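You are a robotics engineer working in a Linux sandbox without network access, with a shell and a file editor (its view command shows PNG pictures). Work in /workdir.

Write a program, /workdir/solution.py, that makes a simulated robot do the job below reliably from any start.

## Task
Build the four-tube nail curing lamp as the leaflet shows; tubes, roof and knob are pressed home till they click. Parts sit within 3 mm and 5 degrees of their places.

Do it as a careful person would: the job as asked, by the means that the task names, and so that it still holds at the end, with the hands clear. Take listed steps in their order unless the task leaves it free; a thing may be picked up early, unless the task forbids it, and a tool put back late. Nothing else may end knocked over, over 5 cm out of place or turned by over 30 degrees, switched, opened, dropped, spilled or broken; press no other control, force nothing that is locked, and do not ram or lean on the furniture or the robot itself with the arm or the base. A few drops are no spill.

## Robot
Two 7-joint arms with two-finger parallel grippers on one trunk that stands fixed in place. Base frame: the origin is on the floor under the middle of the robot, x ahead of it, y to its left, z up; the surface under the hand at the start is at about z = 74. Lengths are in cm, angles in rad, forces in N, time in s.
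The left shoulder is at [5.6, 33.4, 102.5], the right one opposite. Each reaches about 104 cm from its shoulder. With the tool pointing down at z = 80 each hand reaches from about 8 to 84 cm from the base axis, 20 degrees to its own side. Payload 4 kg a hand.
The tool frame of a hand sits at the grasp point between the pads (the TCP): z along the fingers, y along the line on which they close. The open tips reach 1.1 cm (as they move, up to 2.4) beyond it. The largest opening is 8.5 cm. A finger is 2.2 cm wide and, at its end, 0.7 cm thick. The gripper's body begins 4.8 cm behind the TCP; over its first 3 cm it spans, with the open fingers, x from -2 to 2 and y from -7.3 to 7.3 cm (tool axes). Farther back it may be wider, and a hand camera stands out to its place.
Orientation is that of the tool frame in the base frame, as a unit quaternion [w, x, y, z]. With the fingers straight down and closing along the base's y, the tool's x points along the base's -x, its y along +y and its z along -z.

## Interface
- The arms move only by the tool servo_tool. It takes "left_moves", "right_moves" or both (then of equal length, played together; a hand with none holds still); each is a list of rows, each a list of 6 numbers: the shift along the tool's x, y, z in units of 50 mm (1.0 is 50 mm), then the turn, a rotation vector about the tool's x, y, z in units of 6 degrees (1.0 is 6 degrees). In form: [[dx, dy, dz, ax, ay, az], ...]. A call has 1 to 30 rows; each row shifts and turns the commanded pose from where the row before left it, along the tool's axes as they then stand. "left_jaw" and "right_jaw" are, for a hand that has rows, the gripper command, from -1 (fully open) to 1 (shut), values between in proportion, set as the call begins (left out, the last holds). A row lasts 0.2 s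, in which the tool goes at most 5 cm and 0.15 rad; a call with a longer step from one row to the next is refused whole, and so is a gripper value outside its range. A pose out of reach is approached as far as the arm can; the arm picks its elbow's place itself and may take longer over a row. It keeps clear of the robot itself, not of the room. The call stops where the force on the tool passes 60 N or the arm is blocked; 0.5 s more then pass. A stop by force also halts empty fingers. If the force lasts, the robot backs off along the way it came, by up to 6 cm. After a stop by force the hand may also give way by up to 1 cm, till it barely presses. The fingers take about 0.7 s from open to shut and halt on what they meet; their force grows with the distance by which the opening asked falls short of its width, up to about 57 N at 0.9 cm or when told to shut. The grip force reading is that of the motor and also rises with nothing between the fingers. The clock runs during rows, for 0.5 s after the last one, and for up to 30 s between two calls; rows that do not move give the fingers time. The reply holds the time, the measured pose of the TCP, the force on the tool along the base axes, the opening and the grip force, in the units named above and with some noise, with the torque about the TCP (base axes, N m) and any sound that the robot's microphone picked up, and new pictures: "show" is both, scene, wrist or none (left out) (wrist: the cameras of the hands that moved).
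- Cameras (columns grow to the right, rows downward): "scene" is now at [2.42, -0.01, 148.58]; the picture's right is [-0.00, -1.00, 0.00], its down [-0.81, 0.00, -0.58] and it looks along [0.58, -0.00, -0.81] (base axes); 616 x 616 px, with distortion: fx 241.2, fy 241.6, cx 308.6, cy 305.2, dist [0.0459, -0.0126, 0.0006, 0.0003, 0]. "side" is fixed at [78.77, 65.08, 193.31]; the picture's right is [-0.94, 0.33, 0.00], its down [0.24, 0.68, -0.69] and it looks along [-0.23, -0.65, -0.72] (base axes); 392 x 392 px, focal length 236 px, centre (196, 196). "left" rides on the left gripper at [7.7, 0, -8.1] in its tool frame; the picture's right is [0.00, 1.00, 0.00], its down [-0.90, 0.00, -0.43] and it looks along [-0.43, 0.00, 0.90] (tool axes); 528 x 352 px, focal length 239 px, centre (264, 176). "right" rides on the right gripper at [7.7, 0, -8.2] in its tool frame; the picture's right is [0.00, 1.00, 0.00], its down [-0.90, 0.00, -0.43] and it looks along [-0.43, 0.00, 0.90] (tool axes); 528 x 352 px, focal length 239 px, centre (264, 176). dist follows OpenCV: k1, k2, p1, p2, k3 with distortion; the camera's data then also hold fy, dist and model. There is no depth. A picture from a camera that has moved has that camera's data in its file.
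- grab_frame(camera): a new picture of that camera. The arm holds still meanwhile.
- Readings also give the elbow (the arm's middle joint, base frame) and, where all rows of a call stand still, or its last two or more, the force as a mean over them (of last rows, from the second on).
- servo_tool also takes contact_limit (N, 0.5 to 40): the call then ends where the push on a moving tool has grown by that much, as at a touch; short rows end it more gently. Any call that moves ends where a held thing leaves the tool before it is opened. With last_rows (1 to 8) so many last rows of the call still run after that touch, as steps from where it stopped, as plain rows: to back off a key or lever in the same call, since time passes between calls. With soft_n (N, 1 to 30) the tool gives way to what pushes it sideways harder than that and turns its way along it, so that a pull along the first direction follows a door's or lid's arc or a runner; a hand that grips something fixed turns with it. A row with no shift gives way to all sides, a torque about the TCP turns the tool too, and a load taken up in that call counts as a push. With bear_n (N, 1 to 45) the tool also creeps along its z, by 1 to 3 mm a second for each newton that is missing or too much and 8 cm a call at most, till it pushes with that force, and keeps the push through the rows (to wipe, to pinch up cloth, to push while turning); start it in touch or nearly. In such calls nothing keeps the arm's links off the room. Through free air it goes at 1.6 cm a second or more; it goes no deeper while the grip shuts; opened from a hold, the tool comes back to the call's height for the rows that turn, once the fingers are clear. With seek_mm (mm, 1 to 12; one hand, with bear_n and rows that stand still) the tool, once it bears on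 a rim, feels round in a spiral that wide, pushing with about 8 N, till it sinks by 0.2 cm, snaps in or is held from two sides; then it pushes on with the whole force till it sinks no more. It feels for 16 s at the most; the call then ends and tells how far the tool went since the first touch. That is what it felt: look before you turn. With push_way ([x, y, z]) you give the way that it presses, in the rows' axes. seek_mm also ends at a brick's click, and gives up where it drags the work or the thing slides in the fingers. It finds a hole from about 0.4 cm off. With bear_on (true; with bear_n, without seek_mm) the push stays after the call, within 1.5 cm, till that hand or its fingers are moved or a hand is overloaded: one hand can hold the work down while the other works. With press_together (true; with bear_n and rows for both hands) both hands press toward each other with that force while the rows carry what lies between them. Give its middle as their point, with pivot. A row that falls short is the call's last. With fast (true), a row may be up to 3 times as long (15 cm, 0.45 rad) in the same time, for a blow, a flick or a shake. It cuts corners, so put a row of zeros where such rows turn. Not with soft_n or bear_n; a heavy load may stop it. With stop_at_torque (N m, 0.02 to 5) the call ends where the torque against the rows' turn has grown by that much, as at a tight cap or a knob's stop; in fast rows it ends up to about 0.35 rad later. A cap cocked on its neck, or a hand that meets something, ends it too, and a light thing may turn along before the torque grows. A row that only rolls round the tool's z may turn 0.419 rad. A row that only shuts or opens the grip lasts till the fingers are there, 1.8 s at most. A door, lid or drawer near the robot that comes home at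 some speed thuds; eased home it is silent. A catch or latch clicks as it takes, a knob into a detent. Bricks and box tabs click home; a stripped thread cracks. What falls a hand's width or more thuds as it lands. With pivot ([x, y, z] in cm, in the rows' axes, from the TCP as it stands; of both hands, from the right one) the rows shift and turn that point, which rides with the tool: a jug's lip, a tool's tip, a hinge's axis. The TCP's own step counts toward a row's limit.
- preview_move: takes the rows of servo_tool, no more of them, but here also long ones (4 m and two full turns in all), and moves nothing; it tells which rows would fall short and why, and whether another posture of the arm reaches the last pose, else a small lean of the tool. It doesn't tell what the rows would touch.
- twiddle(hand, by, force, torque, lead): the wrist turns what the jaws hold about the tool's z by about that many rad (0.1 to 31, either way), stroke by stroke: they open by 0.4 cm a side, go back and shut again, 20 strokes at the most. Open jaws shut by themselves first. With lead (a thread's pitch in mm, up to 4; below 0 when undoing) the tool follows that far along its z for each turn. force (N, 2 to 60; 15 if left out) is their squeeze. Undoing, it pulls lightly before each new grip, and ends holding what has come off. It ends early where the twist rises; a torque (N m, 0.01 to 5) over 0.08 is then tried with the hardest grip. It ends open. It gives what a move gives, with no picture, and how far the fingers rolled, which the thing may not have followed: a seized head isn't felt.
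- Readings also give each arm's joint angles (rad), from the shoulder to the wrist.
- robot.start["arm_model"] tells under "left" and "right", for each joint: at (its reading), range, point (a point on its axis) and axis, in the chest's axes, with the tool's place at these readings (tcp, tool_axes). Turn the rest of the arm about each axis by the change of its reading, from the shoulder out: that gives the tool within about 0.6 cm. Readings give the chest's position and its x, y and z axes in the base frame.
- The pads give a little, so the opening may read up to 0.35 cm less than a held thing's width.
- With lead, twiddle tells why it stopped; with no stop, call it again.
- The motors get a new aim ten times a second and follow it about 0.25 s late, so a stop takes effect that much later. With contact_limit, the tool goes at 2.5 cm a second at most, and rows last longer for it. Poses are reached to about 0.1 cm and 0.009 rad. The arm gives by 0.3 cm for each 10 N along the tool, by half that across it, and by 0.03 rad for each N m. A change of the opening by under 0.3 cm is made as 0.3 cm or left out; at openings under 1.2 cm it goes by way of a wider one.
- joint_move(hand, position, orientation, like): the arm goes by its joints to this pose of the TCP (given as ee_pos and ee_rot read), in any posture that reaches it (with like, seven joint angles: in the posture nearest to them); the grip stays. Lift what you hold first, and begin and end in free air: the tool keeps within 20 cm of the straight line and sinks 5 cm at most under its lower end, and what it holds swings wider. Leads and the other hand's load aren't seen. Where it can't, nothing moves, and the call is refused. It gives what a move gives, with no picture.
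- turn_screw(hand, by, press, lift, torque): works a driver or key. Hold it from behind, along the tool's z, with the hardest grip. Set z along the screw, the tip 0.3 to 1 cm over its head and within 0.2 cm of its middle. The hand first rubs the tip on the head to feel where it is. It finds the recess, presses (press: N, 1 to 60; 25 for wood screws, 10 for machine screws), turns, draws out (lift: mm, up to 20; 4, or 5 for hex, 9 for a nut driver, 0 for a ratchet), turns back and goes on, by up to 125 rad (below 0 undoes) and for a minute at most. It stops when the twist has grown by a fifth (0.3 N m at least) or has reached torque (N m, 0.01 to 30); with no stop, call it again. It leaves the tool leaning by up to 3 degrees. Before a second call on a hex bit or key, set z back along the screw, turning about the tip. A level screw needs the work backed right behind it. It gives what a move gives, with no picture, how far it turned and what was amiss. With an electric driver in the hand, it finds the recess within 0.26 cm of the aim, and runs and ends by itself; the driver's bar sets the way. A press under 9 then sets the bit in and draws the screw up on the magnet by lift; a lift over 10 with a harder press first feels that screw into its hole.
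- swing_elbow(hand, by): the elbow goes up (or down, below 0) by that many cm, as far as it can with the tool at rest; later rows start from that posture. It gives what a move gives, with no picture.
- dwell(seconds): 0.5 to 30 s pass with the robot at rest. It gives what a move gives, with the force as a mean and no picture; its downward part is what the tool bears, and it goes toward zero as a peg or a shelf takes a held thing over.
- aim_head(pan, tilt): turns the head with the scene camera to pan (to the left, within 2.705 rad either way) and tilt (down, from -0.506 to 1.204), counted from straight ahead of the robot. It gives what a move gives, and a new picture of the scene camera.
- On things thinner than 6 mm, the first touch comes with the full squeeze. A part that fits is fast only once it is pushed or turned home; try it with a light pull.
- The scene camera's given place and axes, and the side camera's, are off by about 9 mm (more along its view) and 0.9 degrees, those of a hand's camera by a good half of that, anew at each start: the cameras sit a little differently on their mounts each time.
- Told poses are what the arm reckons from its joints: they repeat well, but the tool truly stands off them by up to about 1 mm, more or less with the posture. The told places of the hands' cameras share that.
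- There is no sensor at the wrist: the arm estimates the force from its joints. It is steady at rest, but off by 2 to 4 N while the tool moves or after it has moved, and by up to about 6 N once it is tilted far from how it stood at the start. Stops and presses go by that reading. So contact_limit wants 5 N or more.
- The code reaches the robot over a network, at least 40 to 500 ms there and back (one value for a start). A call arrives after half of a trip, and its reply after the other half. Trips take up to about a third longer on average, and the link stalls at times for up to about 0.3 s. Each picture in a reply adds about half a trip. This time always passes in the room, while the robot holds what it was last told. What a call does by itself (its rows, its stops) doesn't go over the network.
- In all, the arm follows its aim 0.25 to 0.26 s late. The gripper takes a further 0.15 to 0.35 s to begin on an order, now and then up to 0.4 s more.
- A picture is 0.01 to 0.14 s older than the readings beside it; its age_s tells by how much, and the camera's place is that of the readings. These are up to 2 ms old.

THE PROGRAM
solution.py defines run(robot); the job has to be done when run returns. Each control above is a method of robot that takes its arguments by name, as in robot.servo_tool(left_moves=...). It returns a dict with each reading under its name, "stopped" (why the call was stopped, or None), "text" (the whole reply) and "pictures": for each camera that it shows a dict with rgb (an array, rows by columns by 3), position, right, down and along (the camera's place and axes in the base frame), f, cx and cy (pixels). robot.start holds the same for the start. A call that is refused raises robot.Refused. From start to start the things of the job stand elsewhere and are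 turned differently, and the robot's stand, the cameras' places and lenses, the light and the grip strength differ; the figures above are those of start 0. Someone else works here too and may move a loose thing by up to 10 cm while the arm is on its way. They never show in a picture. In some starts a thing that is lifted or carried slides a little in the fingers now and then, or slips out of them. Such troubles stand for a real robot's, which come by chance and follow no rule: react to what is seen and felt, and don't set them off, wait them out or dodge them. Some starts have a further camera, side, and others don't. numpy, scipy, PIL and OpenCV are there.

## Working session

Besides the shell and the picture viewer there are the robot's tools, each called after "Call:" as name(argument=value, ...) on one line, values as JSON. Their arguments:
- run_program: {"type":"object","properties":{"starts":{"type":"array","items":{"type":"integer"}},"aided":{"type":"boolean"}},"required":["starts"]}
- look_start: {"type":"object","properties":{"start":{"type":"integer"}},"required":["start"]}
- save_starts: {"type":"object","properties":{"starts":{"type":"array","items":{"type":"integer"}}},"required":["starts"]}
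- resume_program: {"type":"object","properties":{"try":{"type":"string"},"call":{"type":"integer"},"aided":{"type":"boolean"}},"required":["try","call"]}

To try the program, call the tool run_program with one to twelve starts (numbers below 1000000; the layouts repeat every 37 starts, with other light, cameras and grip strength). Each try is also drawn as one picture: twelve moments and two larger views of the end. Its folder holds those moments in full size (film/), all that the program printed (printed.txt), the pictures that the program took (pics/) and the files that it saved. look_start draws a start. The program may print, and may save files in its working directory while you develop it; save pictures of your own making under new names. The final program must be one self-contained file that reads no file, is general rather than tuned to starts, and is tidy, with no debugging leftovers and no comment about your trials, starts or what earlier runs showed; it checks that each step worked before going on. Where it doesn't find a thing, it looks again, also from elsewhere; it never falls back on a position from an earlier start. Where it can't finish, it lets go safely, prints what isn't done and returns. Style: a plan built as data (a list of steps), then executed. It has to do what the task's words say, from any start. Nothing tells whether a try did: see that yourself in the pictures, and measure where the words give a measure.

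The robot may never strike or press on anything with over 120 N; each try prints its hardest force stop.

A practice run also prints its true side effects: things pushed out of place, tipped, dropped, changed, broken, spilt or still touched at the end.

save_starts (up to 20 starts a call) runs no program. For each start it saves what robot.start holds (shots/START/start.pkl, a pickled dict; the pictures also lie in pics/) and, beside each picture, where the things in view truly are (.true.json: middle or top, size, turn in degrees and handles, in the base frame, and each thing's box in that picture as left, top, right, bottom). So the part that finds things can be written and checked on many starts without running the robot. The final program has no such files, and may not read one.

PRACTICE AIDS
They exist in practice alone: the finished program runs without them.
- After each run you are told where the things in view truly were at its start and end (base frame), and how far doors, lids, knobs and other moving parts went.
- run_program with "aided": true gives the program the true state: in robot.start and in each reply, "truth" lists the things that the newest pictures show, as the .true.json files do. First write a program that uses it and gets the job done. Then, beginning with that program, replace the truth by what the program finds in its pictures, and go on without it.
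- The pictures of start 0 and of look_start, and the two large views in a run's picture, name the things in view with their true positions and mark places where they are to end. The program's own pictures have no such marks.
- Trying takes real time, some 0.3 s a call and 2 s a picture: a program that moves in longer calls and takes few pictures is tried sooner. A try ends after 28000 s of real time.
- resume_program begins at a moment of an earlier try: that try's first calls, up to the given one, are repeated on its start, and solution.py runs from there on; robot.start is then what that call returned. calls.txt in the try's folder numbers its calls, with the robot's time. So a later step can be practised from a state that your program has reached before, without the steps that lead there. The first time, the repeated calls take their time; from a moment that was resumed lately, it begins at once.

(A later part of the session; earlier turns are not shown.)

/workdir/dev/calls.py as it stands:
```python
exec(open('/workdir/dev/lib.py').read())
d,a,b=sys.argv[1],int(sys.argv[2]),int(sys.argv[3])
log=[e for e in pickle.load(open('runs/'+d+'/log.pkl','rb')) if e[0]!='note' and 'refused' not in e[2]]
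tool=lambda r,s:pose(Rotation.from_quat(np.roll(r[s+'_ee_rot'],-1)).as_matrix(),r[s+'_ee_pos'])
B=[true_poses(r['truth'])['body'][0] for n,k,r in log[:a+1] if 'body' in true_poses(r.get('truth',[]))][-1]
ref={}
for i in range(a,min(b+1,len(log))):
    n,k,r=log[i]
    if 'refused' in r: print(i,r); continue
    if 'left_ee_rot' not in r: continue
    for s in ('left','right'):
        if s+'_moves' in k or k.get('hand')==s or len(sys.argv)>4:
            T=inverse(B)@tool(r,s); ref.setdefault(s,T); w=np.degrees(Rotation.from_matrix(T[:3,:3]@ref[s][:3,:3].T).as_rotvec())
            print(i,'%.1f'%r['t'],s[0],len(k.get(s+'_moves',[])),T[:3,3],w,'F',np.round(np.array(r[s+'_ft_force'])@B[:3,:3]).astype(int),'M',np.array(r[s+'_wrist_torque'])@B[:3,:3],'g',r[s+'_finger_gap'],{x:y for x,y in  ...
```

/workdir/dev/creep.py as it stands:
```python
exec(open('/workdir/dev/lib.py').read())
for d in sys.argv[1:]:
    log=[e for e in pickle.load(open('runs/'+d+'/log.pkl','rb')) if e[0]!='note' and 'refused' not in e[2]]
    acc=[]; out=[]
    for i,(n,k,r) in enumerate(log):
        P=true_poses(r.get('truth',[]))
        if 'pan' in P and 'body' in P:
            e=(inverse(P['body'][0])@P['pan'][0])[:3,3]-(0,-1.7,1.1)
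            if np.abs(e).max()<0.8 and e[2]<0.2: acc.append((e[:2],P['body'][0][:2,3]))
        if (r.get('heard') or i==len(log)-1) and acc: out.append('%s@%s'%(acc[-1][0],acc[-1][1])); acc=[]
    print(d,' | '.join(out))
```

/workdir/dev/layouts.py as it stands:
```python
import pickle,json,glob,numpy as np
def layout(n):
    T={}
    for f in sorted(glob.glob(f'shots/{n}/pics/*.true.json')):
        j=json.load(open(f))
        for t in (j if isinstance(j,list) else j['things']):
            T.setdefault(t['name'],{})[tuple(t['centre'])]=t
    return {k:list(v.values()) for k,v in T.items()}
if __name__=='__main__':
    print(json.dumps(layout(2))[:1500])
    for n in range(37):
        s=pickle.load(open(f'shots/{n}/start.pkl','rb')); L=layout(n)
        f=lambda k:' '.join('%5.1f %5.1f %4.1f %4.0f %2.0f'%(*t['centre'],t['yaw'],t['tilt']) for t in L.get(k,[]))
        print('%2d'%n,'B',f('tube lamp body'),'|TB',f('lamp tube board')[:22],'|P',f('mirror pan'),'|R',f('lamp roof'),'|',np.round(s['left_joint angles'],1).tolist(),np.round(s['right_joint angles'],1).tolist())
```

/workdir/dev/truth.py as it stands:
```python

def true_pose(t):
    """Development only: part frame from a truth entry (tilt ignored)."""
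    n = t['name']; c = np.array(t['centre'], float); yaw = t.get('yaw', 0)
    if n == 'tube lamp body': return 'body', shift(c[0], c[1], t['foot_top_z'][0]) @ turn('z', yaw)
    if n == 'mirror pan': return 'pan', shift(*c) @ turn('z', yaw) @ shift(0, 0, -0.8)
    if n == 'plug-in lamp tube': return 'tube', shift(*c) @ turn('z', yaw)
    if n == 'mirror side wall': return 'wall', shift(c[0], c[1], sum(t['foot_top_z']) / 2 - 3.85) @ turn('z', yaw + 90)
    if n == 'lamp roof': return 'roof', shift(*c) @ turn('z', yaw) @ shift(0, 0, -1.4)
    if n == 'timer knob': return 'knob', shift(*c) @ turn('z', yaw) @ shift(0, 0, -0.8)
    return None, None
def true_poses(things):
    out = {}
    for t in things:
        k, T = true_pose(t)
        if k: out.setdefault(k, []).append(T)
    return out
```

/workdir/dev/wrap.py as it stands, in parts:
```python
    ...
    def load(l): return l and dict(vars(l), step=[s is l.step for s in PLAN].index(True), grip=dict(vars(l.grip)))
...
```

Call:
run_program(starts=[49,62,40,60,61,70], aided=true)

```text
start 49: the program ran to its end; ended at 761 s after 368 calls; force stops 0; side effects: none; picture: runs/027_start49/film.png
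truly, at the start (base frame, cm): tube lamp body middle [65.0, -8.0, 79.1], turned -90.0 degrees; mirror pan middle [52.6, -35.8, 76.3], turned 79.0 degrees; mirror side wall middle [76.5, 25.8, 78.6], turned -90.0 degrees; mirror side wall middle [81.5, 25.8, 78.6], turned -90.0 degrees; plug-in lamp tube middle [64.2, 31.7, 75.8], turned -90.0 degrees; plug-in lamp tube middle [64.2, 26.2, 75.8], turned -90.0 degrees; plug-in lamp tube middle [64.2, 20.7, 75.8], turned -90.0 degrees; plug-in lamp tube middle [64.2, 15.2, 75.8], turned -90.0 degrees; lamp roof middle [72.7, -36.0, 76.2], turned -87.0 degrees; timer knob middle [79.0, 12.3, 75.6], turned -90.0 degrees; lamp tube board middle [69.0, 21.2, 75.2], turned -90.0 degrees
truly, at the end (base frame, cm): tube lamp body middle [63.7, -8.4, 79.1], turned -91.0 degrees; mirror pan middle [62.0, -8.3, 75.9], turned -91.0 degrees; mirror side wall middle [61.3, 2.8, 78.9], turned 179.0 degrees; mirror side wall middle [60.8, -19.6, 78.9], turned -1.0 degrees; plug-in lamp tube middle [62.3, -0.3, 79.2], turned -91.0 degrees; plug-in lamp tube middle [61.9, -16.5, 79.2], turned -91.0 degrees; plug-in lamp tube middle [62.2, -5.7, 81.2], turned -91.0 degrees; plug-in lamp tube middle [62.0, -11.1, 81.2], turned -91.0 degrees; lamp roof middle [61.6, -8.4, 83.4], turned -91.0 degrees; timer knob middle [71.3, -15.6, 84.0], turned -108.0 degrees; lamp cover board middle [65.5, -36.3, 74.7], turned -87.0 degrees
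The lamp is built.

start 62: the program ran to its end; ended at 811 s after 312 calls; force stops 0; side effects: none; picture: runs/027_start62/film.png
truly, at the start (base frame, cm): tube lamp body middle [56.7, -12.6, 79.1], turned 92.0 degrees; mirror pan middle [51.1, -39.3, 76.2], turned 101.0 degrees; mirror side wall middle [71.0, 21.0, 78.6], turned -90.0 degrees; mirror side wall middle [76.0, 21.0, 78.6], turned -90.0 degrees; plug-in lamp tube middle [58.7, 27.0, 75.8], turned -90.0 degrees; plug-in lamp tube middle [58.7, 21.5, 75.8], turned -90.0 degrees; plug-in lamp tube middle [58.7, 16.0, 75.8], turned -90.0 degrees; plug-in lamp tube middle [58.7, 10.5, 75.8], turned -90.0 degrees; lamp roof middle [68.8, -44.3, 76.2], turned -91.0 degrees; timer knob middle [73.5, 7.5, 75.6], turned -90.0 degrees; lamp tube board middle [63.5, 16.5, 75.2], turned -90.0 degrees
truly, at the end (base frame, cm): tube lamp body middle [56.5, -12.3, 79.1], turned 94.0 degrees; mirror pan middle [58.3, -12.3, 75.9], turned 93.0 degrees; mirror side wall middle [76.3, 21.0, 78.6], turned -90.0 degrees; plug-in lamp tube middle [57.6, -4.1, 79.2], turned 94.0 degrees; plug-in lamp tube middle [57.9, -9.5, 81.2], turned 94.0 degrees; plug-in lamp tube middle [58.3, -14.9, 81.2], turned 94.0 degrees; plug-in lamp tube middle [58.7, -20.3, 79.2], turned 94.0 degrees; lamp roof middle [68.8, -44.3, 76.2], turned -91.0 degrees; lamp cover board middle [61.6, -44.2, 74.7], turned -91.0 degrees
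stand in the left wall: the left hand did not get there (out of reach)
stand in the left wall: the left hand did not get there (out of reach)
stand in the left wall: it does not show between the fingers
stand in the left wall: it does not show between the fingers
stand in the left wall: it does not show between the fingers
stand in the left wall: it does not show between the fingers
Not done: stand in the left wall; stand in the right wall; press on the roof; press on the timer knob

start 40: the program ran to its end; ended at 752 s after 395 calls; force stops 0; side effects: none; picture: runs/027_start40/film.png
truly, at the start (base frame, cm): tube lamp body middle [65.0, 2.0, 79.1], turned -90.0 degrees; mirror pan middle [54.9, -27.7, 76.2], turned -82.0 degrees; mirror side wall middle [75.8, 36.0, 78.6], turned -88.0 degrees; mirror side wall middle [80.8, 36.2, 78.6], turned -88.0 degrees; plug-in lamp tube middle [63.4, 41.7, 75.8], turned -88.0 degrees; plug-in lamp tube middle [63.5, 36.2, 75.8], turned -88.0 degrees; plug-in lamp tube middle [63.7, 30.7, 75.8], turned -88.0 degrees; plug-in lamp tube middle [63.9, 25.2, 75.8], turned -88.0 degrees; lamp roof middle [73.4, -27.1, 76.2], turned 89.0 degrees; timer knob middle [78.7, 22.6, 75.6], turned -88.0 degrees; lamp tube board middle [68.4, 31.3, 75.2], turned -88.0 degrees
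truly, at the end (base frame, cm): tube lamp body middle [64.9, 1.7, 79.1], turned -92.0 degrees; mirror pan middle [63.2, 1.9, 75.9], turned -92.0 degrees; mirror side wall middle [62.6, 13.0, 78.9], turned 178.0 degrees; mirror side wall middle [61.9, -9.4, 78.9], turned 178.0 degrees; plug-in lamp tube middle [63.6, 9.9, 79.2], turned -92.0 degrees; plug-in lamp tube middle [63.0, -6.3, 79.2], turned -92.0 degrees; plug-in lamp tube middle [63.4, 4.5, 81.2], turned -92.0 degrees; plug-in lamp tube middle [63.2, -0.9, 81.2], turned -92.0 degrees; lamp roof middle [62.8, 1.8, 83.4], turned 88.0 degrees; timer knob middle [72.4, -5.6, 84.0], turned -105.0 degrees; purple towel middle [68.4, -56.7, 76.2], its own corners [[68.4, -49.2, 74.3], [56.9, -58.8, 74.9], [78.4, -63.3, 74.3], [65.9, -49.5, 79.7]], 29% lying open
stand in the left wall: it sits beside its place
stand in the right wall: it is nowhere to be seen
The lamp is built.

start 60: the program ran to its end; ended at 679 s after 353 calls; force stops 0; side effects: none; picture: runs/027_start60/film.png
truly, at the start (base frame, cm): tube lamp body middle [65.0, -8.0, 79.1], turned -90.0 degrees; mirror pan middle [55.9, -36.5, 76.3], turned -163.0 degrees; mirror side wall middle [76.0, 26.0, 78.6], turned -90.0 degrees; mirror side wall middle [81.0, 26.0, 78.6], turned -90.0 degrees; plug-in lamp tube middle [63.7, 32.0, 75.8], turned -90.0 degrees; plug-in lamp tube middle [63.7, 26.5, 75.8], turned -90.0 degrees; plug-in lamp tube middle [63.7, 21.0, 75.8], turned -90.0 degrees; plug-in lamp tube middle [63.7, 15.5, 75.8], turned -90.0 degrees; lamp roof middle [75.1, -36.3, 76.2], turned -87.0 degrees; timer knob middle [78.5, 12.5, 75.6], turned -90.0 degrees; lamp tube board middle [68.5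, 21.5, 75.2], turned -90.0 degrees
truly, at the end (base frame, cm): tube lamp body middle [65.0, -8.3, 79.1], turned -91.0 degrees; mirror pan middle [63.3, -8.2, 75.9], turned -91.0 degrees; mirror side wall middle [62.6, 2.9, 78.9], turned 179.0 degrees; mirror side wall middle [62.1, -19.5, 78.9], turned -1.0 degrees; plug-in lamp tube middle [63.6, -0.2, 79.2], turned -91.0 degrees; plug-in lamp tube middle [63.3, -16.4, 79.2], turned -91.0 degrees; plug-in lamp tube middle [63.5, -5.6, 81.2], turned -91.0 degrees; plug-in lamp tube middle [63.4, -11.0, 81.2], turned -91.0 degrees; lamp roof middle [62.9, -8.3, 83.4], turned -91.0 degrees; timer knob middle [72.7, -15.5, 84.0], turned -105.0 degrees; lamp cover board middle [67.9, -36.7, 74.7], turned -87.0 degrees
The lamp is built.

start 61: the program ran to its end; ended at 756 s after 364 calls; force stops 0; side effects: none; picture: runs/027_start61/film.png
truly, at the start (base frame, cm): tube lamp body middle [65.0, -8.0, 79.1], turned -90.0 degrees; mirror pan middle [58.0, -36.1, 76.3], turned -91.0 degrees; mirror side wall middle [76.0, 26.0, 78.6], turned -90.0 degrees; mirror side wall middle [81.0, 26.0, 78.6], turned -90.0 degrees; plug-in lamp tube middle [63.7, 32.0, 75.8], turned -90.0 degrees; plug-in lamp tube middle [63.7, 26.5, 75.8], turned -90.0 degrees; plug-in lamp tube middle [63.7, 21.0, 75.8], turned -90.0 degrees; plug-in lamp tube middle [63.7, 15.5, 75.8], turned -90.0 degrees; lamp roof middle [72.6, -36.2, 76.2], turned -91.0 degrees; timer knob middle [78.5, 12.5, 75.6], turned -90.0 degrees; lamp tube board middle [68.5, 21.5, 75.2], turned -90.0 degrees
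truly, at the end (base frame, cm): tube lamp body middle [64.0, -8.3, 79.1], turned -92.0 degrees; mirror pan middle [62.3, -8.3, 75.9], turned -92.0 degrees; mirror side wall middle [61.7, 2.9, 78.9], turned 178.0 degrees; mirror side wall middle [61.1, -19.5, 78.9], turned -2.0 degrees; plug-in lamp tube middle [62.7, -0.2, 79.2], turned -92.0 degrees; plug-in lamp tube middle [62.2, -16.4, 79.2], turned -92.0 degrees; plug-in lamp tube middle [62.5, -5.6, 81.2], turned -92.0 degrees; plug-in lamp tube middle [62.4, -11.0, 81.2], turned -92.0 degrees; lamp roof middle [61.9, -8.3, 83.4], turned -92.0 degrees; timer knob middle [71.6, -15.5, 84.0], turned -105.0 degrees; lamp cover board middle [65.4, -36.2, 74.7], turned -91.0 degrees
The lamp is built.

start 70: the program ran to its end; ended at 797 s after 356 calls; force stops 0; side effects: none; picture: runs/027_start70/film.png
truly, at the start (base frame, cm): tube lamp body middle [65.0, -8.0, 79.1], turned -90.0 degrees; mirror pan middle [54.5, -34.4, 76.3], turned 105.0 degrees; mirror side wall middle [76.0, 26.0, 78.6], turned -90.0 degrees; mirror side wall middle [81.0, 26.0, 78.6], turned -90.0 degrees; plug-in lamp tube middle [63.7, 32.0, 75.8], turned -90.0 degrees; plug-in lamp tube middle [63.7, 26.5, 75.8], turned -90.0 degrees; plug-in lamp tube middle [63.7, 21.0, 75.8], turned -90.0 degrees; plug-in lamp tube middle [63.7, 15.5, 75.8], turned -90.0 degrees; lamp roof middle [73.4, -37.1, 76.2], turned -92.0 degrees; timer knob middle [78.5, 12.5, 75.6], turned -90.0 degrees; lamp tube board middle [68.5, 21.5, 75.2], turned -90.0 degrees
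truly, at the end (base frame, cm): tube lamp body middle [64.4, -8.2, 79.1], turned -92.0 degrees; mirror pan middle [62.6, -8.3, 75.9], turned -92.0 degrees; mirror side wall middle [62.1, 3.1, 78.9], turned 178.0 degrees; mirror side wall middle [61.3, -19.3, 78.9], turned -2.0 degrees; plug-in lamp tube middle [63.0, -0.1, 79.2], turned -92.0 degrees; plug-in lamp tube middle [62.5, -16.3, 79.2], turned -92.0 degrees; plug-in lamp tube middle [62.9, -5.5, 81.2], turned -92.0 degrees; plug-in lamp tube middle [62.7, -10.9, 81.2], turned -92.0 degrees; lamp roof middle [62.3, -8.2, 83.4], turned -92.0 degrees; timer knob middle [71.9, -15.5, 84.0], turned -105.0 degrees; lamp cover board middle [66.3, -36.8, 74.7], turned -92.0 degrees
The lamp is built.
```

```bash
cd /workdir; python dev/score.py 027 | cut -c1-220; sed -n '/===== stand in the left wall/,$p' runs/027_start62/out.txt | cut -c1-170 | head -40
```

```text
027_start40 752s body moved 0.3/2 | p0.14 t0.06 t0.08 t0.07 t0.07 w0.09 w0.01 r0.03 k0.03 lean 0,0 | offers 4 pokes 5 clicks 20,28,28,28,28
      262 484.7 TROUBLE it sits beside its place 
      288 518.0 TROUBLE it is nowhere to be seen 
027_start49 760s body moved 1.4/1 | p0.07 t0.03 t0.11 t0.03 t0.11 w0.04 w0.12 r0.04 k0.07 lean 0,0 | offers 4 pokes 7 clicks 28,20,28,45,20
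027_start60 678s body moved 0.3/1 | p0.07 t0.03 t0.03 t0.03 t0.03 w0.04 w0.12 r0.04 k0.10 lean 0,0 | offers 4 pokes 5 clicks 20,20,20,36,20
027_start61 755s body moved 1.0/2 | p0.06 t0.06 t0.07 t0.07 t0.07 w0.12 w0.13 r0.07 k0.12 lean 0,0 | offers 4 pokes 5 clicks 20,28,28,28,28,20
027_start62 809s body moved 0.4/2 | p0.16 t0.09 t0.12 t0.07 t0.04 w46.15[ 43.03 -16.67   0.05] w26.52[ 20.63 -16.67   0.05] r34.49[-32.78  -7.94  -7.20] k29.75[ 11.57 -26.09  -8.40] lean 44,5 | offers 4 pokes 0 clicks 20
      250 594.8 TROUBLE the left hand did not get there (out of reach) 
      251 596.3 TROUBLE the left hand did not get there (out of reach) 
      263 636.0 TROUBLE it does not show between the fingers 
      275 691.5 TROUBLE it does not show between the fingers 
      287 742.7 TROUBLE it does not show between the fingers 
      299 782.2 TROUBLE it does not show between the fingers 
027_start70 795s body moved 0.6/2 | p0.19 t0.14 t0.09 t0.07 t0.08 w0.09 w0.11 r0.07 k0.03 lean 0,0 | offers 4 pokes 5 clicks 20,20,28,36,28
232 549.3 ===== stand in the left wall 
232 549.3 route right 1 3.7 0.8 
233 553.2 route left 1 31.7 2.0 
236 562.9 recognise wall sup 0.75 n136 ERR [-0.04 -0.02 -0.03] 0.1 tilt 0.1/0
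238 566.1 recognise wall sup 0.83 n111 ERR [-0.05 -0.11 -0.03] 0.0 tilt 0.0/0
238 566.1 part wall [ 70.95  20.87  74.77] h0.0 t0.1 ERR [-0.05 -0.13 -0.03] 0.0 tilt 0.1/0
242 573.7 route left 1 13.0 0.8 
246 583.0 route right 1 8.1 1.4 
249 591.0   kept body sup 0.36 n395 ERR [-0.65  0.07 -0.03] -2.0
249 591.0   shifted body sup 0.85 n401 ERR [-0.07 -0.01 -0.05] -0.2
249 591.0   kept wall sup 0.71 n309 ERR [-0.07  0.03 -0.08] 0.1 tilt 0.4/0
249 591.0   slid wall sup 0.77 n303 [-0.13 -0.01 -0.08][ 0.01  0.17 -0.05] ERR [-0.06  0.02  0.03] 0.1 tilt 0.1/0
249 591.0   relate body sup 0.86 n403 ERR [-0.07  0.03 -0.04] -0.2
249 591.0   relate wall sup 0.75 n302 [-0.00  0.04  0.01][ 0.04  0.00  0.00] ERR [-0.07  0.06  0.04] 0.1 tilt 0.1/0
250 594.8 TROUBLE the left hand did not get there (out of reach) 
250 594.8 route left 1 6.8 2.3 
251 596.3 TROUBLE the left hand did not get there (out of reach) 
251 596.3 route left 1 8.8 2.3 
253 604.3 route right 1 57.9 1.4 
255 610.4 route right 1 57.9 0.5 
257 614.2 route right 1 59.2 0.3 
258 619.3 route left 1 11.3 2.2 
260 628.0 route right 1 8.1 1.4 
263 636.0   kept body sup 0.84 n407 ERR [-0.05  0.01 -0.03] 0.0
263 636.0   shifted body sup 0.84 n407 ERR [-0.05 -0.01 -0.04] -0.1
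263 636.0   kept wall sup 0.20 n304 ERR [-0.06 -1.06 -0.41] -0.7 tilt 0.3/32
263 636.0   slid wall sup 0.29 n291 [ 0.11 -0.00 -0.17][-0.03 12.37 -0.01] ERR [-0.05  0.56 -0.24] -0.7 tilt 12.5/32
263 636.0   relate body sup 0.86 n386 ERR [-0.05  0.02 -0.04] -0.0
263 636.0   relate wall sup 0.29 n291 [-0.00  0.05 -0.02][ 0.20 -0.01 -0.00] ERR [-0.05  0.61 -0.25] -0.7 tilt 12.7/32
263 636.0 TROUBLE it does not show between the fingers 
263 636.0 route left 1 8.0 2.3 
265 645.0 route right 1 59.7 4.0 
267 658.6 route right 1 58.2 0.7 
269 662.9 route right 1 58.2 1.3 
270 670.6 route left 1 7.7 2.2 
272 679.3 route right 1 7.0 3.0 
275 691.5   kept body sup 0.84 n407 ERR [-0.07 -0.00 -0.02] -0.0
275 691.5   shifted body sup 0.84 n406 ERR [-0.07 -0.00 -0.02] -0.1
275 691.5   kept wall sup 0.16 n305 ERR [-0.09 -1.13 -0.36] 0.1 tilt 0.3/31
275 691.5   slid wall sup 0.28 n293 [ 0.15 -0.00 -0.16][-0.02 11.98  0.01] ERR [-0.10  0.49 -0.24] 0.1 tilt 11.6/31
```

```bash
cd /workdir && python - <<'E'
exec(open('/workdir/dev/lib.py').read())
log=[e for e in pickle.load(open('runs/027_start62/log.pkl','rb')) if e[0]!='note' and 'refused' not in e[2]]
for i in range(240,254):
    n,k,r=log[i]; print(i,n,{a:(np.array(b).sum(0)*[5,5,5,6,6,6] if 'moves' in a else np.array(b) if type(b)==list else b) for a,b in k.items() if a!='orientation'},'\n     L',r['left_ee_pos'],r['left_ee_rot'],r['left_joint angles'],r['left_ft_force'],r['left_finger_gap'],r['stopped'],r.get('heard'))
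print(log[250][2]['text'][:200]); print([ (k,v) for k,v in log[250][2].items() if 'left' not in k and 'right' not in k and k!='text'])
print(np.array(log[0][2]['arm_model']['left']['range']).T)
E
```

```text
240 servo_tool {'left_moves': array([ 0.00,  0.00,  0.00,  0.00,  0.00,  0.00]), 'left_jaw': 1.0} 
     L [70.94, 19.86, 82.93] [-0.152, 0.691, -0.69, -0.153] [0.335, 1.216, -0.194, 0.565, 0.576, 1.566, 1.089] [-0.3, -0.2, 0.1] 0.4 None None
241 servo_tool {'left_moves': array([-1.26,  0.00, -2.72,  0.00,  0.00,  0.00])} 
     L [70.94, 19.91, 85.98] [-0.152, 0.691, -0.69, -0.153] [0.337, 1.19, -0.192, 0.525, 0.571, 1.625, 1.119] [-3.4, -1.4, -1.8] 0.4 None None
242 servo_tool {'left_moves': array([-2.95,  1.16, -5.24,  0.00,  0.00,  0.00])} 
     L [69.8, 20.41, 92.0] [-0.152, 0.691, -0.69, -0.153] [0.337, 1.105, -0.19, 0.52, 0.565, 1.707, 1.157] [0.0, 1.1, -0.4] 0.4 None None
243 servo_tool {'left_moves': array([-1.69,  0.85, -2.83,  0.00,  0.00,  0.00])} 
     L [68.94, 20.74, 95.16] [-0.152, 0.691, -0.69, -0.153] [0.337, 1.058, -0.188, 0.525, 0.562, 1.745, 1.175] [-0.9, 1.6, -2.6] 0.4 None None
244 joint_move {'hand': 'left', 'position': array([ 57.40, -22.58,  95.21]), 'like': array([ 0.88,  1.06, -0.38,  0.53,  0.73,  1.39,  2.00])} 
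     L [57.41, -22.6, 95.15] [0.218, -0.016, 0.976, 0.005] [0.892, 1.072, -0.356, 0.522, 0.707, 1.382, 2.005] [-1.8, -0.1, -0.5] 0.4 None None
245 servo_tool {'left_moves': array([ 0.28, -0.25,  0.97,  0.00,  0.00,  0.00])} 
     L [57.57, -22.81, 94.21] [0.218, -0.017, 0.976, 0.005] [0.892, 1.086, -0.353, 0.52, 0.709, 1.372, 2.002] [-2.2, 0.0, -1.0] 0.4 None None
246 servo_tool {'right_moves': array([ 0.00,  0.00,  0.00,  0.00,  0.00,  0.00]), 'right_jaw': -1.0} 
     L [57.57, -22.81, 94.21] [0.218, -0.017, 0.976, 0.005] [0.892, 1.086, -0.353, 0.52, 0.709, 1.372, 2.002] [-2.3, -0.1, -1.0] 0.4 None None
247 joint_move {'hand': 'right', 'position': array([ 53.95, -37.50,  99.24]), 'like': array([-0.87,  0.60, -0.59,  1.55, -0.41,  1.18, -1.30])} 
     L [57.57, -22.81, 94.21] [0.218, -0.017, 0.976, 0.005] [0.892, 1.086, -0.353, 0.52, 0.709, 1.372, 2.002] [0.2, 0.9, -1.4] 0.4 None None
248 servo_tool {'left_moves': array([ 0.00,  0.00,  0.00,  0.00,  0.00,  0.00]), 'show': 'wrist'} 
     L [57.57, -22.81, 94.21] [0.218, -0.017, 0.976, 0.005] [0.892, 1.086, -0.353, 0.52, 0.709, 1.372, 2.002] [0.2, 0.8, -1.3] 0.4 None None
249 servo_tool {'right_moves': array([ 0.00,  0.00,  0.00,  0.00,  0.00,  0.00]), 'show': 'wrist'} 
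     L [57.57, -22.81, 94.21] [0.218, -0.017, 0.976, 0.005] [0.892, 1.086, -0.353, 0.52, 0.709, 1.372, 2.002] [0.3, 0.9, -1.3] 0.4 None None
250 servo_tool {'left_moves': array([ 2.83, -0.66,  8.76, -0.79, -0.21, -1.61])} 
     L [59.59, -23.14, 87.07] [0.224, -0.033, 0.974, 0.004] [0.88, 1.176, -0.321, 0.553, 0.721, 1.251, 1.929] [5.2, 4.6, 18.4] 0.4 None None
251 servo_tool {'left_moves': array([-2.79,  1.30, -7.64,  0.00,  0.00,  0.00])} 
     L [57.89, -22.22, 93.19] [0.219, -0.033, 0.975, 0.008] [0.887, 1.086, -0.332, 0.552, 0.698, 1.349, 1.962] [-0.2, 1.5, -0.9] 0.4 None None
252 servo_tool {'left_moves': array([-0.70,  0.21, -1.77,  0.00,  0.00,  0.00])} 
     L [57.81, -22.0, 95.18] [0.219, -0.033, 0.975, 0.008] [0.89, 1.072, -0.332, 0.517, 0.693, 1.389, 1.986] [-1.2, -1.0, -0.3] 0.4 None None
253 joint_move {'hand': 'left', 'position': array([  38.00,   46.00,  103.96]), 'like': array([-1.41,  0.26, -1.28,  1.77,  0.26,  1.31,  1.64])} 
     L [38.04, 45.93, 104.04] [0.001, -0.706, 0.708, 0.003] [-1.342, 0.295, -1.22, 1.738, 0.291, 1.311, 1.635] [1.0, -0.3, 1.0] 0.4 None None
t: 594.8
left_ee_pos: [59.59, -23.14, 87.07]
left_ee_rot: [0.224, -0.033, 0.974, 0.004]
left_ft_force: [5.2, 4.6, 18.4]
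left_wrist_torque: [0.18, 0.5, -0.04]
left_finger_gap: 0.4
left_gripper_force: 5
[('stopped', None), ('t', 594.8), ('chest position', [-0.03, 0.04, 102.49]), ('chest axes', [[1.0, 0.0, 0.0002], [0.0, 1.0, -0.0003], [-0.0002, 0.0003, 1.0]]), ('truth', [{'name': 'tube lamp body', 'centre': [56.5, -12.3, 79.1], 'size': [24.4, 21.0, 10.2], 'yaw': 94.0, 'tilt': 0, 'foot_top_z': [74.0, 84.2]}, {'name': 'mirror pan', 'centre': [58.3, -12.3, 75.9], 'size': [19.0, 13.4, 1.6], 'yaw': 93.0, 'tilt': 0, 'foot_top_z': [75.1, 76.7]}, {'name': 'mirror side wall', 'centre': [59.6, -23.1, 83.3], 'size': [14.5, 0.4, 7.7], 'yaw': -176.0, 'tilt': 31, 'foot_top_z': [76.3, 90.3]}, {'name': 'mirror side wall', 'centre': [76.0, 21.0, 78.6], 'size': [14.5, 0.4, 7.7], 'yaw': -90.0, 'tilt': 0, 'foot_top_z': [74.8, 82.5]}, {'name': 'plug-in lamp tube', 'centre': [57.6, -4.1, 79.2], 'size': [3.2, 2.0, 15.5], 'yaw': 94.0, 'tilt': 90, 'foot_top_z': [78.2, 80.2]}, {'name': 'plug-in lamp tube', 'centre': [57.9, -9.5, 81.2], 'size': [3.2, 2.0, 15.5], 'yaw': 94.0, 'tilt': 90, 'foot_top_z': [80.2, 82.2]}, {'name': 'plug-in lamp tube', 'centre': [58.3, -14.9, 81.2], 'size': [3.2, 2.0, 15.5], 'yaw': 94.0, 'tilt': 90, 'foot_top_z': [80.2, 82.2]}, {'name': 'plug-in lamp tube', 'centre': [58.7, -20.3, 79.2], 'size': [3.2, 2.0, 15.5], 'yaw': 94.0, 'tilt': 90, 'foot_top_z': [78.2, 80.2]}, {'name': 'lamp roof', 'centre': [68.8, -44.3, 76.2], 'size': [23.8, 13.9, 2.8], 'yaw': -91.0, 'tilt': 0, 'foot_top_z': [74.8, 77.6]}, {'name': 'timer knob', 'centre': [73.5, 7.5, 75.6], 'size': [2.2, 2.2, 1.6], 'yaw': -90.0, 'tilt': 0, 'foot_top_z': [74.8, 76.4]}, {'name': 'lamp cover board', 'centre': [61.6, -44.2, 74.7], 'size': [27.0, 29.0, 1.5], 'yaw': -91.0, 'tilt': 0, 'foot_top_z': [74.0, 75.5]}, {'name': 'tube lamp leaflet',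 'centre': [93.7, -16.6, 87.3], 'size': [42.0, 19.3, 26.5], 'yaw': -80.0, 'tilt': 0, 'foot_top_z': [74.0, 100.5]}, {'name': 'lamp tube board', 'centre': [63.5, 16.5, 75.2], 'size': [28.0, 29.0, 2.4], 'yaw': -90.0, 'tilt': 0, 'foot_top_z': [74.0, 76.4]}, {'name': 'purple towel', 'centre': [63.4, -71.7, 76.2], 'corners': [[61.6, -59.0, 74.9], [51.9, -73.8, 74.9], [73.4, -83.7, 74.7], [74.0, -70.8, 76.9]], 'top_z': 82.0, 'own_corners': [[63.4, -64.2, 74.3], [51.9, -73.8, 74.9], [73.4, -78.3, 74.3], [60.9, -64.5, 79.7]], 'lies_open': 0.29}]), ('pictures', {})]
[[-3.05 -2.20 -3.05  0.03 -3.05 -2.04 -3.05]
 [ 3.05  2.20  3.05  2.53  3.05  2.04  3.05]]
```

View /workdir/runs/027_start62/film.png

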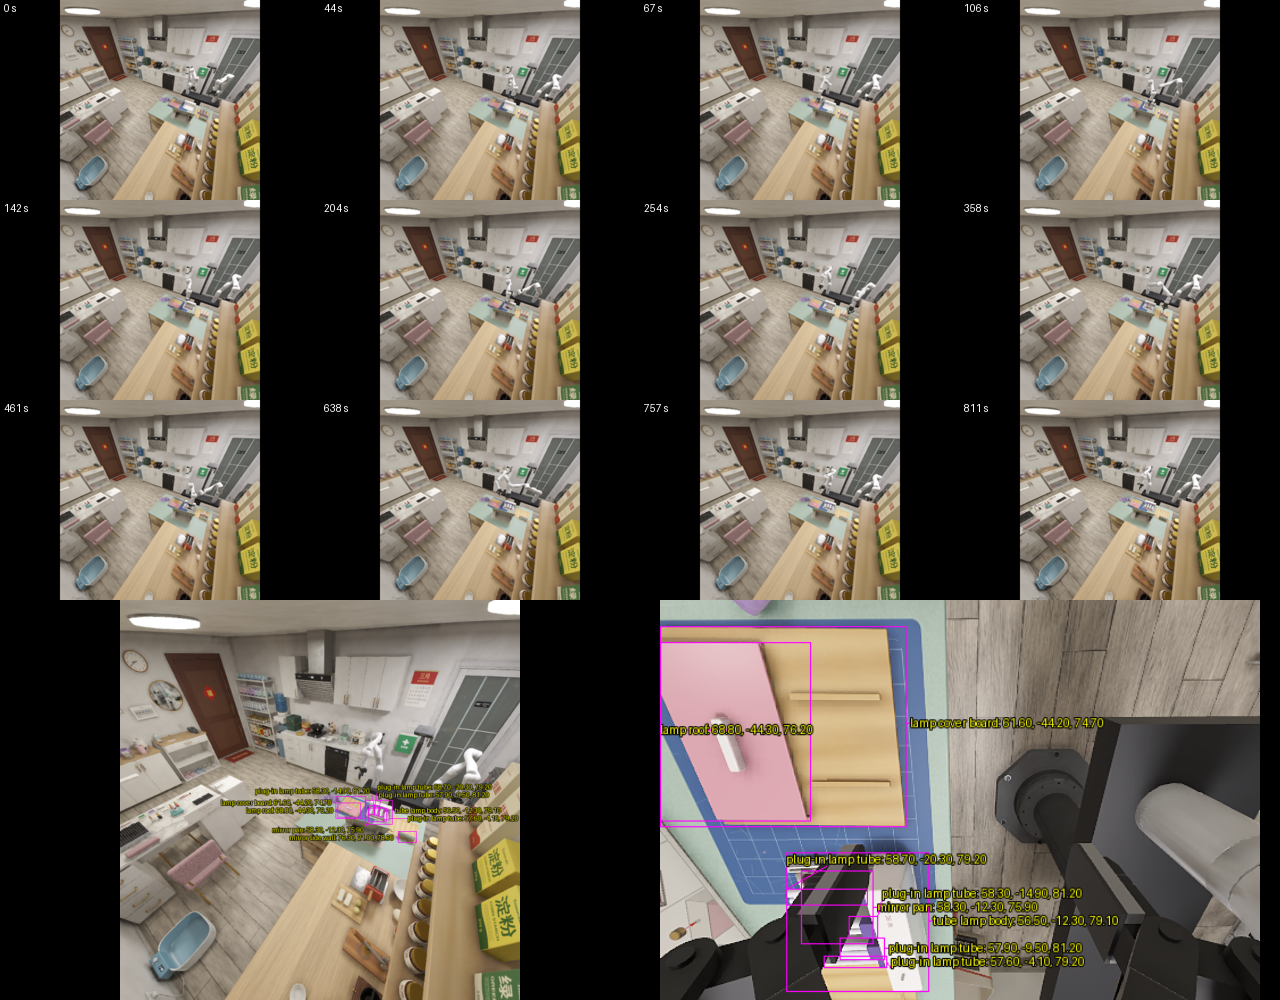

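```bash
cd /workdir && for s in 49 60 70; do sed -n '/===== press on the roof/,/===== press on the timer/p' runs/027_start$s/out.txt | grep "poke\|press [0-9]\|relate" | tail -n +3 | cut -c1-140; done; grep -h "tucked" runs/027*/out.txt | awk '{print $5}' | tr '\n' ' '; python dev/creep.py 027_start70 027_start62 027_start40; grep -h "inspect" runs/027*/out.txt | cut -c10-140; grep -h "poke" runs/027_start49/out.txt | cut -c1-120
```

```text
313 661.3   relate body sup 0.75 n344 ERR [ 0.06 -0.04 -0.04] -0.4
313 661.3   relate roof sup 0.91 n225 [-0.00 -0.00  0.01][ 0.03  0.11  0.07] ERR [ 0.04  0.01 -0.12] -0.2 tilt 0.2/0
316 666.0 poke [ 0.00 -0.03  0.00] [-0.02  0.02  0.10] [-1.29 -0.33  3.90]  False 
317 668.2 press 20 [-0.07  0.05  0.08] [ 0.67 -3.08 16.30] [-0.19 -0.30  1.10] False 
318 670.3 press 28 [-0.08  0.05  0.06] [ 1.34 -5.77 24.60] [-0.19 -0.40  1.20] False 
319 672.4 press 36 [-0.09  0.05  0.05] [ 5.92 -9.06 36.60] [ 0.50 -0.19  1.50] False 
320 674.5 press 45 [-0.05 -0.01 -0.04] [  6.81 -12.74  43.30] [ 0.11 -0.30  1.60] True 
305 597.1   relate body sup 0.68 n337 ERR [ 0.14 -0.03 -0.03] -0.3
305 597.1   relate roof sup 0.90 n229 [ 0.00 -0.01 -0.00][ 0.01 -0.02  0.02] ERR [ 0.03 -0.04 -0.12] -0.4 tilt 0.1/0
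308 601.7 poke [ 0.00 -0.03  0.00] [-0.02  0.03  0.11] [ 2.27  1.15  3.70]  False 
309 603.7 press 20 [-0.06  0.10  0.09] [ 0.75 -2.28 15.50] [ 1.85  2.24 -2.40] False 
310 605.7 press 28 [-0.09  0.11  0.08] [ 6.10 -4.26 28.50] [ 3.47  1.28 -1.80] False 
311 607.7 press 36 [-0.05  0.06 -0.01] [ 5.45 -6.28 33.60] [ 3.37  1.18 -1.70] True 
310 700.1   relate body sup 0.72 n341 ERR [ 0.10 -0.04  0.04] 0.0
310 700.1   relate roof sup 0.90 n224 [-0.00 -0.00  0.00][ 0.04  0.01 -0.01] ERR [ 0.02  0.02  0.03] -0.1 tilt 0.3/0
313 707.0 poke [ 0.00 -0.03  0.00] [ 0.03  0.03  0.08] [-0.04 -1.60  1.50] STOP the force on the tool cha False 
314 709.3 press 20 [-0.02  0.10  0.05] [ 4.42 -6.25 19.60] [ 0.55  1.52  0.70] False 
315 711.5 press 28 [-0.04  0.12  0.03] [ 4.94 -9.53 27.00] [-0.26  1.69 -0.70] False 
316 713.9 press 36 [-0.01  0.05 -0.02] [ 3.92 -8.97 34.20] [-0.15  1.50  1.50] True 
-0.06 0.04 0.03 0.06 0.05 0.03 -0.1 0.03 0.05 0.01 -0.03 0.02 0.05 0.26 0.02 -0.01 0.01 0.0 027_start70 [ 0.03 -0.10]@[65.20 -8.00] | [ 0.10 -0.00]@[65.00 -8.00] | [ 0.03  0.00]@[65.00 -8.00] | [ 0.06  0.00]@[64.80 -8.30] | [ 0.16 -0.10]@[64.40 -8.20] | [ 0.16 -0.10]@[64.40 -8.20] | [ 0.16 -0.10]@[64.40 -8.20]
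027_start62 [ 0.07 -0.00]@[ 56.40 -12.90] | [ 0.01 -0.00]@[ 56.40 -12.60] | [ 0.07 -0.10]@[ 56.30 -12.90] | [-0.03 -0.10]@[ 56.20 -12.30] | [-0.13 -0.10]@[ 56.50 -12.30]
027_start40 [-0.07 -0.00]@[ 65.10   2.00] | [-0.10  0.00]@[ 65.10   1.90] | [-0.17 -0.00]@[ 65.00   1.90] | [-0.04 -0.10]@[ 65.20   1.80] | [-0.14 -0.01]@[ 64.90   1.70] | [-0.14 -0.11]@[ 65.00   1.70] | [-0.14 -0.01]@[ 64.90   1.70]
 inspect pan sup 0.78 n403 [-0.12 -0.04  0.02][-1.13  0.42  0.18] ERR [-0.01 -0.08 -0.08] 0.3 tilt 1.2/0
 inspect wall sup 0.74 n320 [ 0.74 -0.07  0.05][-0.11 -0.94 -0.17] ERR [ 0.48 -0.10 -0.05] -0.3 tilt 0.9/6
 inspect wall sup 0.76 n313 [-0.02 -0.09  0.06][ 0.11 -0.09 -0.23] ERR [ 0.02 -0.04 -0.04] -0.3 tilt 0.1/0
 inspect wall sup 0.70 n395 [-0.01  0.10  0.17][ 0.75  0.67 -0.44] ERR [-0.01  0.02  0.11] -0.5 tilt 1.0/0
 inspect pan sup 0.83 n405 [-0.14 -0.05  0.09][-0.08 -0.18  0.08] ERR [-0.06  0.00  0.06] 0.2 tilt 0.2/0
 inspect wall sup 0.73 n316 [ 0.11 -0.05  0.19][ 0.00  0.56 -0.49] ERR [ 0.00  0.01  0.13] -0.8 tilt 0.6/0
 inspect wall sup 0.81 n271 [-0.10  0.03  0.12][-0.25  0.90  0.02] ERR [-0.10  0.08  0.05] -0.4 tilt 0.9/0
 inspect pan sup 0.81 n407 [ 0.04 -0.03  0.00][-0.42  0.16  0.27] ERR [ 0.09 -0.02 -0.02] 0.2 tilt 0.5/0
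 inspect wall sup 0.78 n312 [-0.00  0.04  0.05][ 0.24 -0.38 -0.30] ERR [ 0.14 -0.00  0.01] -0.5 tilt 0.4/0
 inspect wall sup 0.70 n375 [ 0.02 -0.03  0.13][-0.30  0.26  0.01] ERR [ 0.05 -0.00  0.14] -0.3 tilt 0.4/0
 inspect pan sup 0.81 n405 [ 0.01 -0.03 -0.01][-0.13 -0.05  0.34] ERR [-0.02  0.04  0.05] 0.4 tilt 0.1/0
 inspect wall sup 0.82 n278 [-0.03 -0.12  0.08][ 0.07  0.43 -0.10] ERR [-0.13 -0.00  0.10] 0.3 tilt 0.4/0
 inspect wall sup 0.83 n271 [ 0.00 -0.04  0.08][-0.11 -0.11 -0.24] ERR [-0.04  0.04  0.10] 0.3 tilt 0.2/0
 inspect pan sup 0.80 n265 [-0.01 -0.00 -0.12][-0.64 -0.11 -0.05] ERR [-0.10 -0.05 -0.17] 0.3 tilt 0.6/0
 inspect pan sup 0.83 n406 [-0.13 -0.08  0.06][-0.44 -0.34 -0.04] ERR [-0.02 -0.02  0.10] -0.3 tilt 0.6/0
 inspect wall sup 0.79 n314 [-0.06 -0.05  0.09][ 0.00  0.20  0.14] ERR [ 0.04 -0.00  0.11] 0.1 tilt 0.2/0
 inspect wall sup 0.82 n289 [ 0.04 -0.13  0.09][-0.05 -0.47  0.03] ERR [ 0.10 -0.01  0.09] 0.1 tilt 0.5/0
258 535.2 poke [ 0.00  0.00  0.00] [-0.00  0.02  0.09] [-0.68 -1.11  7.00]  False 
287 597.6 poke [ 0.00  0.00  0.00] [ 0.04  0.04  0.12] [-0.19 -0.40  3.70]  False 
316 666.0 poke [ 0.00 -0.03  0.00] [-0.02  0.02  0.10] [-1.29 -0.33  3.90]  False 
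347 727.2 poke [ 0.00  0.00  0.00] [-0.00  0.00  1.02] [ 0.32 -0.79  5.20]  False 
350 731.2 poke [-0.15  0.00  0.00] [-0.17 -0.00  1.07] [-0.17 -1.40  6.00]  False 
353 735.3 poke [ 0.15  0.00  0.00] [ 0.15  0.02  1.07] [ 0.00 -0.10  5.00]  False 
357 741.5 poke [ 0.00 -0.15  0.00] [ 0.03 -0.01  0.22] [-0.77 -1.52  5.20]  False 
```

```bash
cd /workdir && python dev/calls.py 027_start40 251 261 | cut -c1-150; sed -n '/===== stand in the left wall/,/===== stand in the right/p' runs/027_start40/out.txt | grep "poke\|relate\|released\|part" | cut -c1-140
```

```text
251 469.9 l 1 [-11.23  -2.54  11.42] [ 0.00  0.00  0.00] F [-1 -1 -2] M [ 0.30 -0.21 -0.17] g 0.41   
252 470.7 r 1 [ 4.90 -8.57 27.95] [ 0.00  0.00  0.00] F [ 0 -1 -2] M [ 0.25  0.16 -0.13] g 8.51   
253 472.2 l 2 [-11.25  -2.54  11.04] [ 0.00  0.00  0.00] F [ 0 -1 -1] M [ 0.20 -0.14 -0.08] g 0.41   
254 473.8 l 5 [-11.23  -2.58  10.22] [-0.00  0.11 -0.00] F [-1  0 -1] M [-0.14  0.01  0.07] g 0.41   
255 475.7 l 7 [-11.24  -2.56   9.48] [-0.00  0.11 -0.00] F [-2  0  3] M [-0.35 -0.17  0.01] g 0.41 {'contact_limit': 6}  
256 476.5 l 1 [-11.24  -2.59   9.48] [-0.00  0.11 -0.00] F [-2  0  0] M [-0.01 -0.16  0.06] g 0.41   
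257 478.1 l 5 [-11.24  -2.60   9.47] [-0.00  0.11 -0.00] F [-2  0 -1] M [-0.12 -0.20  0.00] g 0.55   
258 480.0 l 7 [-11.20  -2.56  12.51] [-0.00  0.11 -0.00] F [-1  0 -1] M [-0.02 -0.16  0.06] g 0.55   
259 481.4 l 4 [-11.20  -2.59  20.44] [-0.00  0.11 -0.00] F [-2 -1 -1] M [ 0.06 -0.08  0.01] g 0.55   
260 483.1 l 1 [-11.21  -2.57  20.45] [-0.00  0.11 -0.00] F [-2 -1  0] M [ 0.09 -0.08  0.03] g 8.51   
261 483.9 l 1 [-11.21  -2.57  20.45] [-0.00  0.11 -0.00] F [-2 -1  0] M [ 0.09 -0.07  0.02] g 8.51   
238 442.8 part wall [ 75.80  36.02  74.71] h1.7 t0.0 ERR [-0.00  0.02 -0.09] -0.3 tilt 0.0/0
249 466.4   relate body sup 0.83 n335 ERR [-0.01 -0.04 -0.10] -0.0
249 466.4   relate wall sup 0.82 n262 [ 0.01  0.06 -0.00][ 0.03 -0.05 -0.01] ERR [ 0.05 -0.05 -0.05] -0.4 tilt 0.2/0
252 470.7   relate body sup 0.78 n276 ERR [-0.02 -0.05 -0.10] -0.1
252 470.7   relate wall sup 0.67 n247 [ 0.00  0.03 -0.00][ 0.19  0.02 -0.07] ERR [ 0.01 -0.09  0.01] -0.0 tilt 0.2/0
255 475.7 poke [ 0.00  0.00  0.00] [-0.01  0.02  0.07] [-2.31  0.22  3.20]  False 
257 478.1 released [ 0.50  1.80 -0.70] [-0.04 -0.01  0.01][-0.03  0.15 -0.07] 
262 484.7   relate body sup 0.73 n370 ERR [ 0.02 -0.03 -0.10] -0.1
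262 484.7   relate wall sup 0.74 n320 [-0.02  0.07 -0.03][-0.18  0.15  0.02] ERR [ 0.48 -0.10 -0.05] -0.3 tilt 0.9/6
267 490.9 part wall [ 63.04  12.21  75.06] h-92.0 t0.9 ERR [ 0.48  0.36 -0.04] -0.0 tilt 0.9/6
275 499.9   relate body sup 0.82 n343 ERR [ 0.05 -0.05 -0.09] -0.1
275 499.9   relate wall sup 0.84 n253 [ 0.02  0.07 -0.03][ 0.07 -0.17 -0.08] ERR [ 0.04  0.05 -0.04] -0.2 tilt 0.7/1
278 504.2   relate body sup 0.77 n274 ERR [-0.01 -0.05 -0.09] -0.1
278 504.2   relate wall sup 0.68 n238 [-0.01 -0.01  0.00][-0.10 -0.00  0.02] ERR [ 0.03 -0.05 -0.08] -0.2 tilt 0.2/0
281 509.2 poke [ 0.00  0.00  0.00] [-0.04 -0.06  0.04] [-1.83 -1.97  2.70]  False 
283 511.5 released [-1.00  1.30  0.00] [-0.06 -0.06  0.01][-0.07 -0.16  0.13] 
288 518.0   relate body sup 0.75 n356 ERR [ 0.02 -0.04 -0.10] -0.0
288 518.0   relate wall sup 0.76 n313 [-0.01  0.06 -0.01][-0.03  0.06  0.03] ERR [ 0.02 -0.04 -0.04] -0.3 tilt 0.1/0
```

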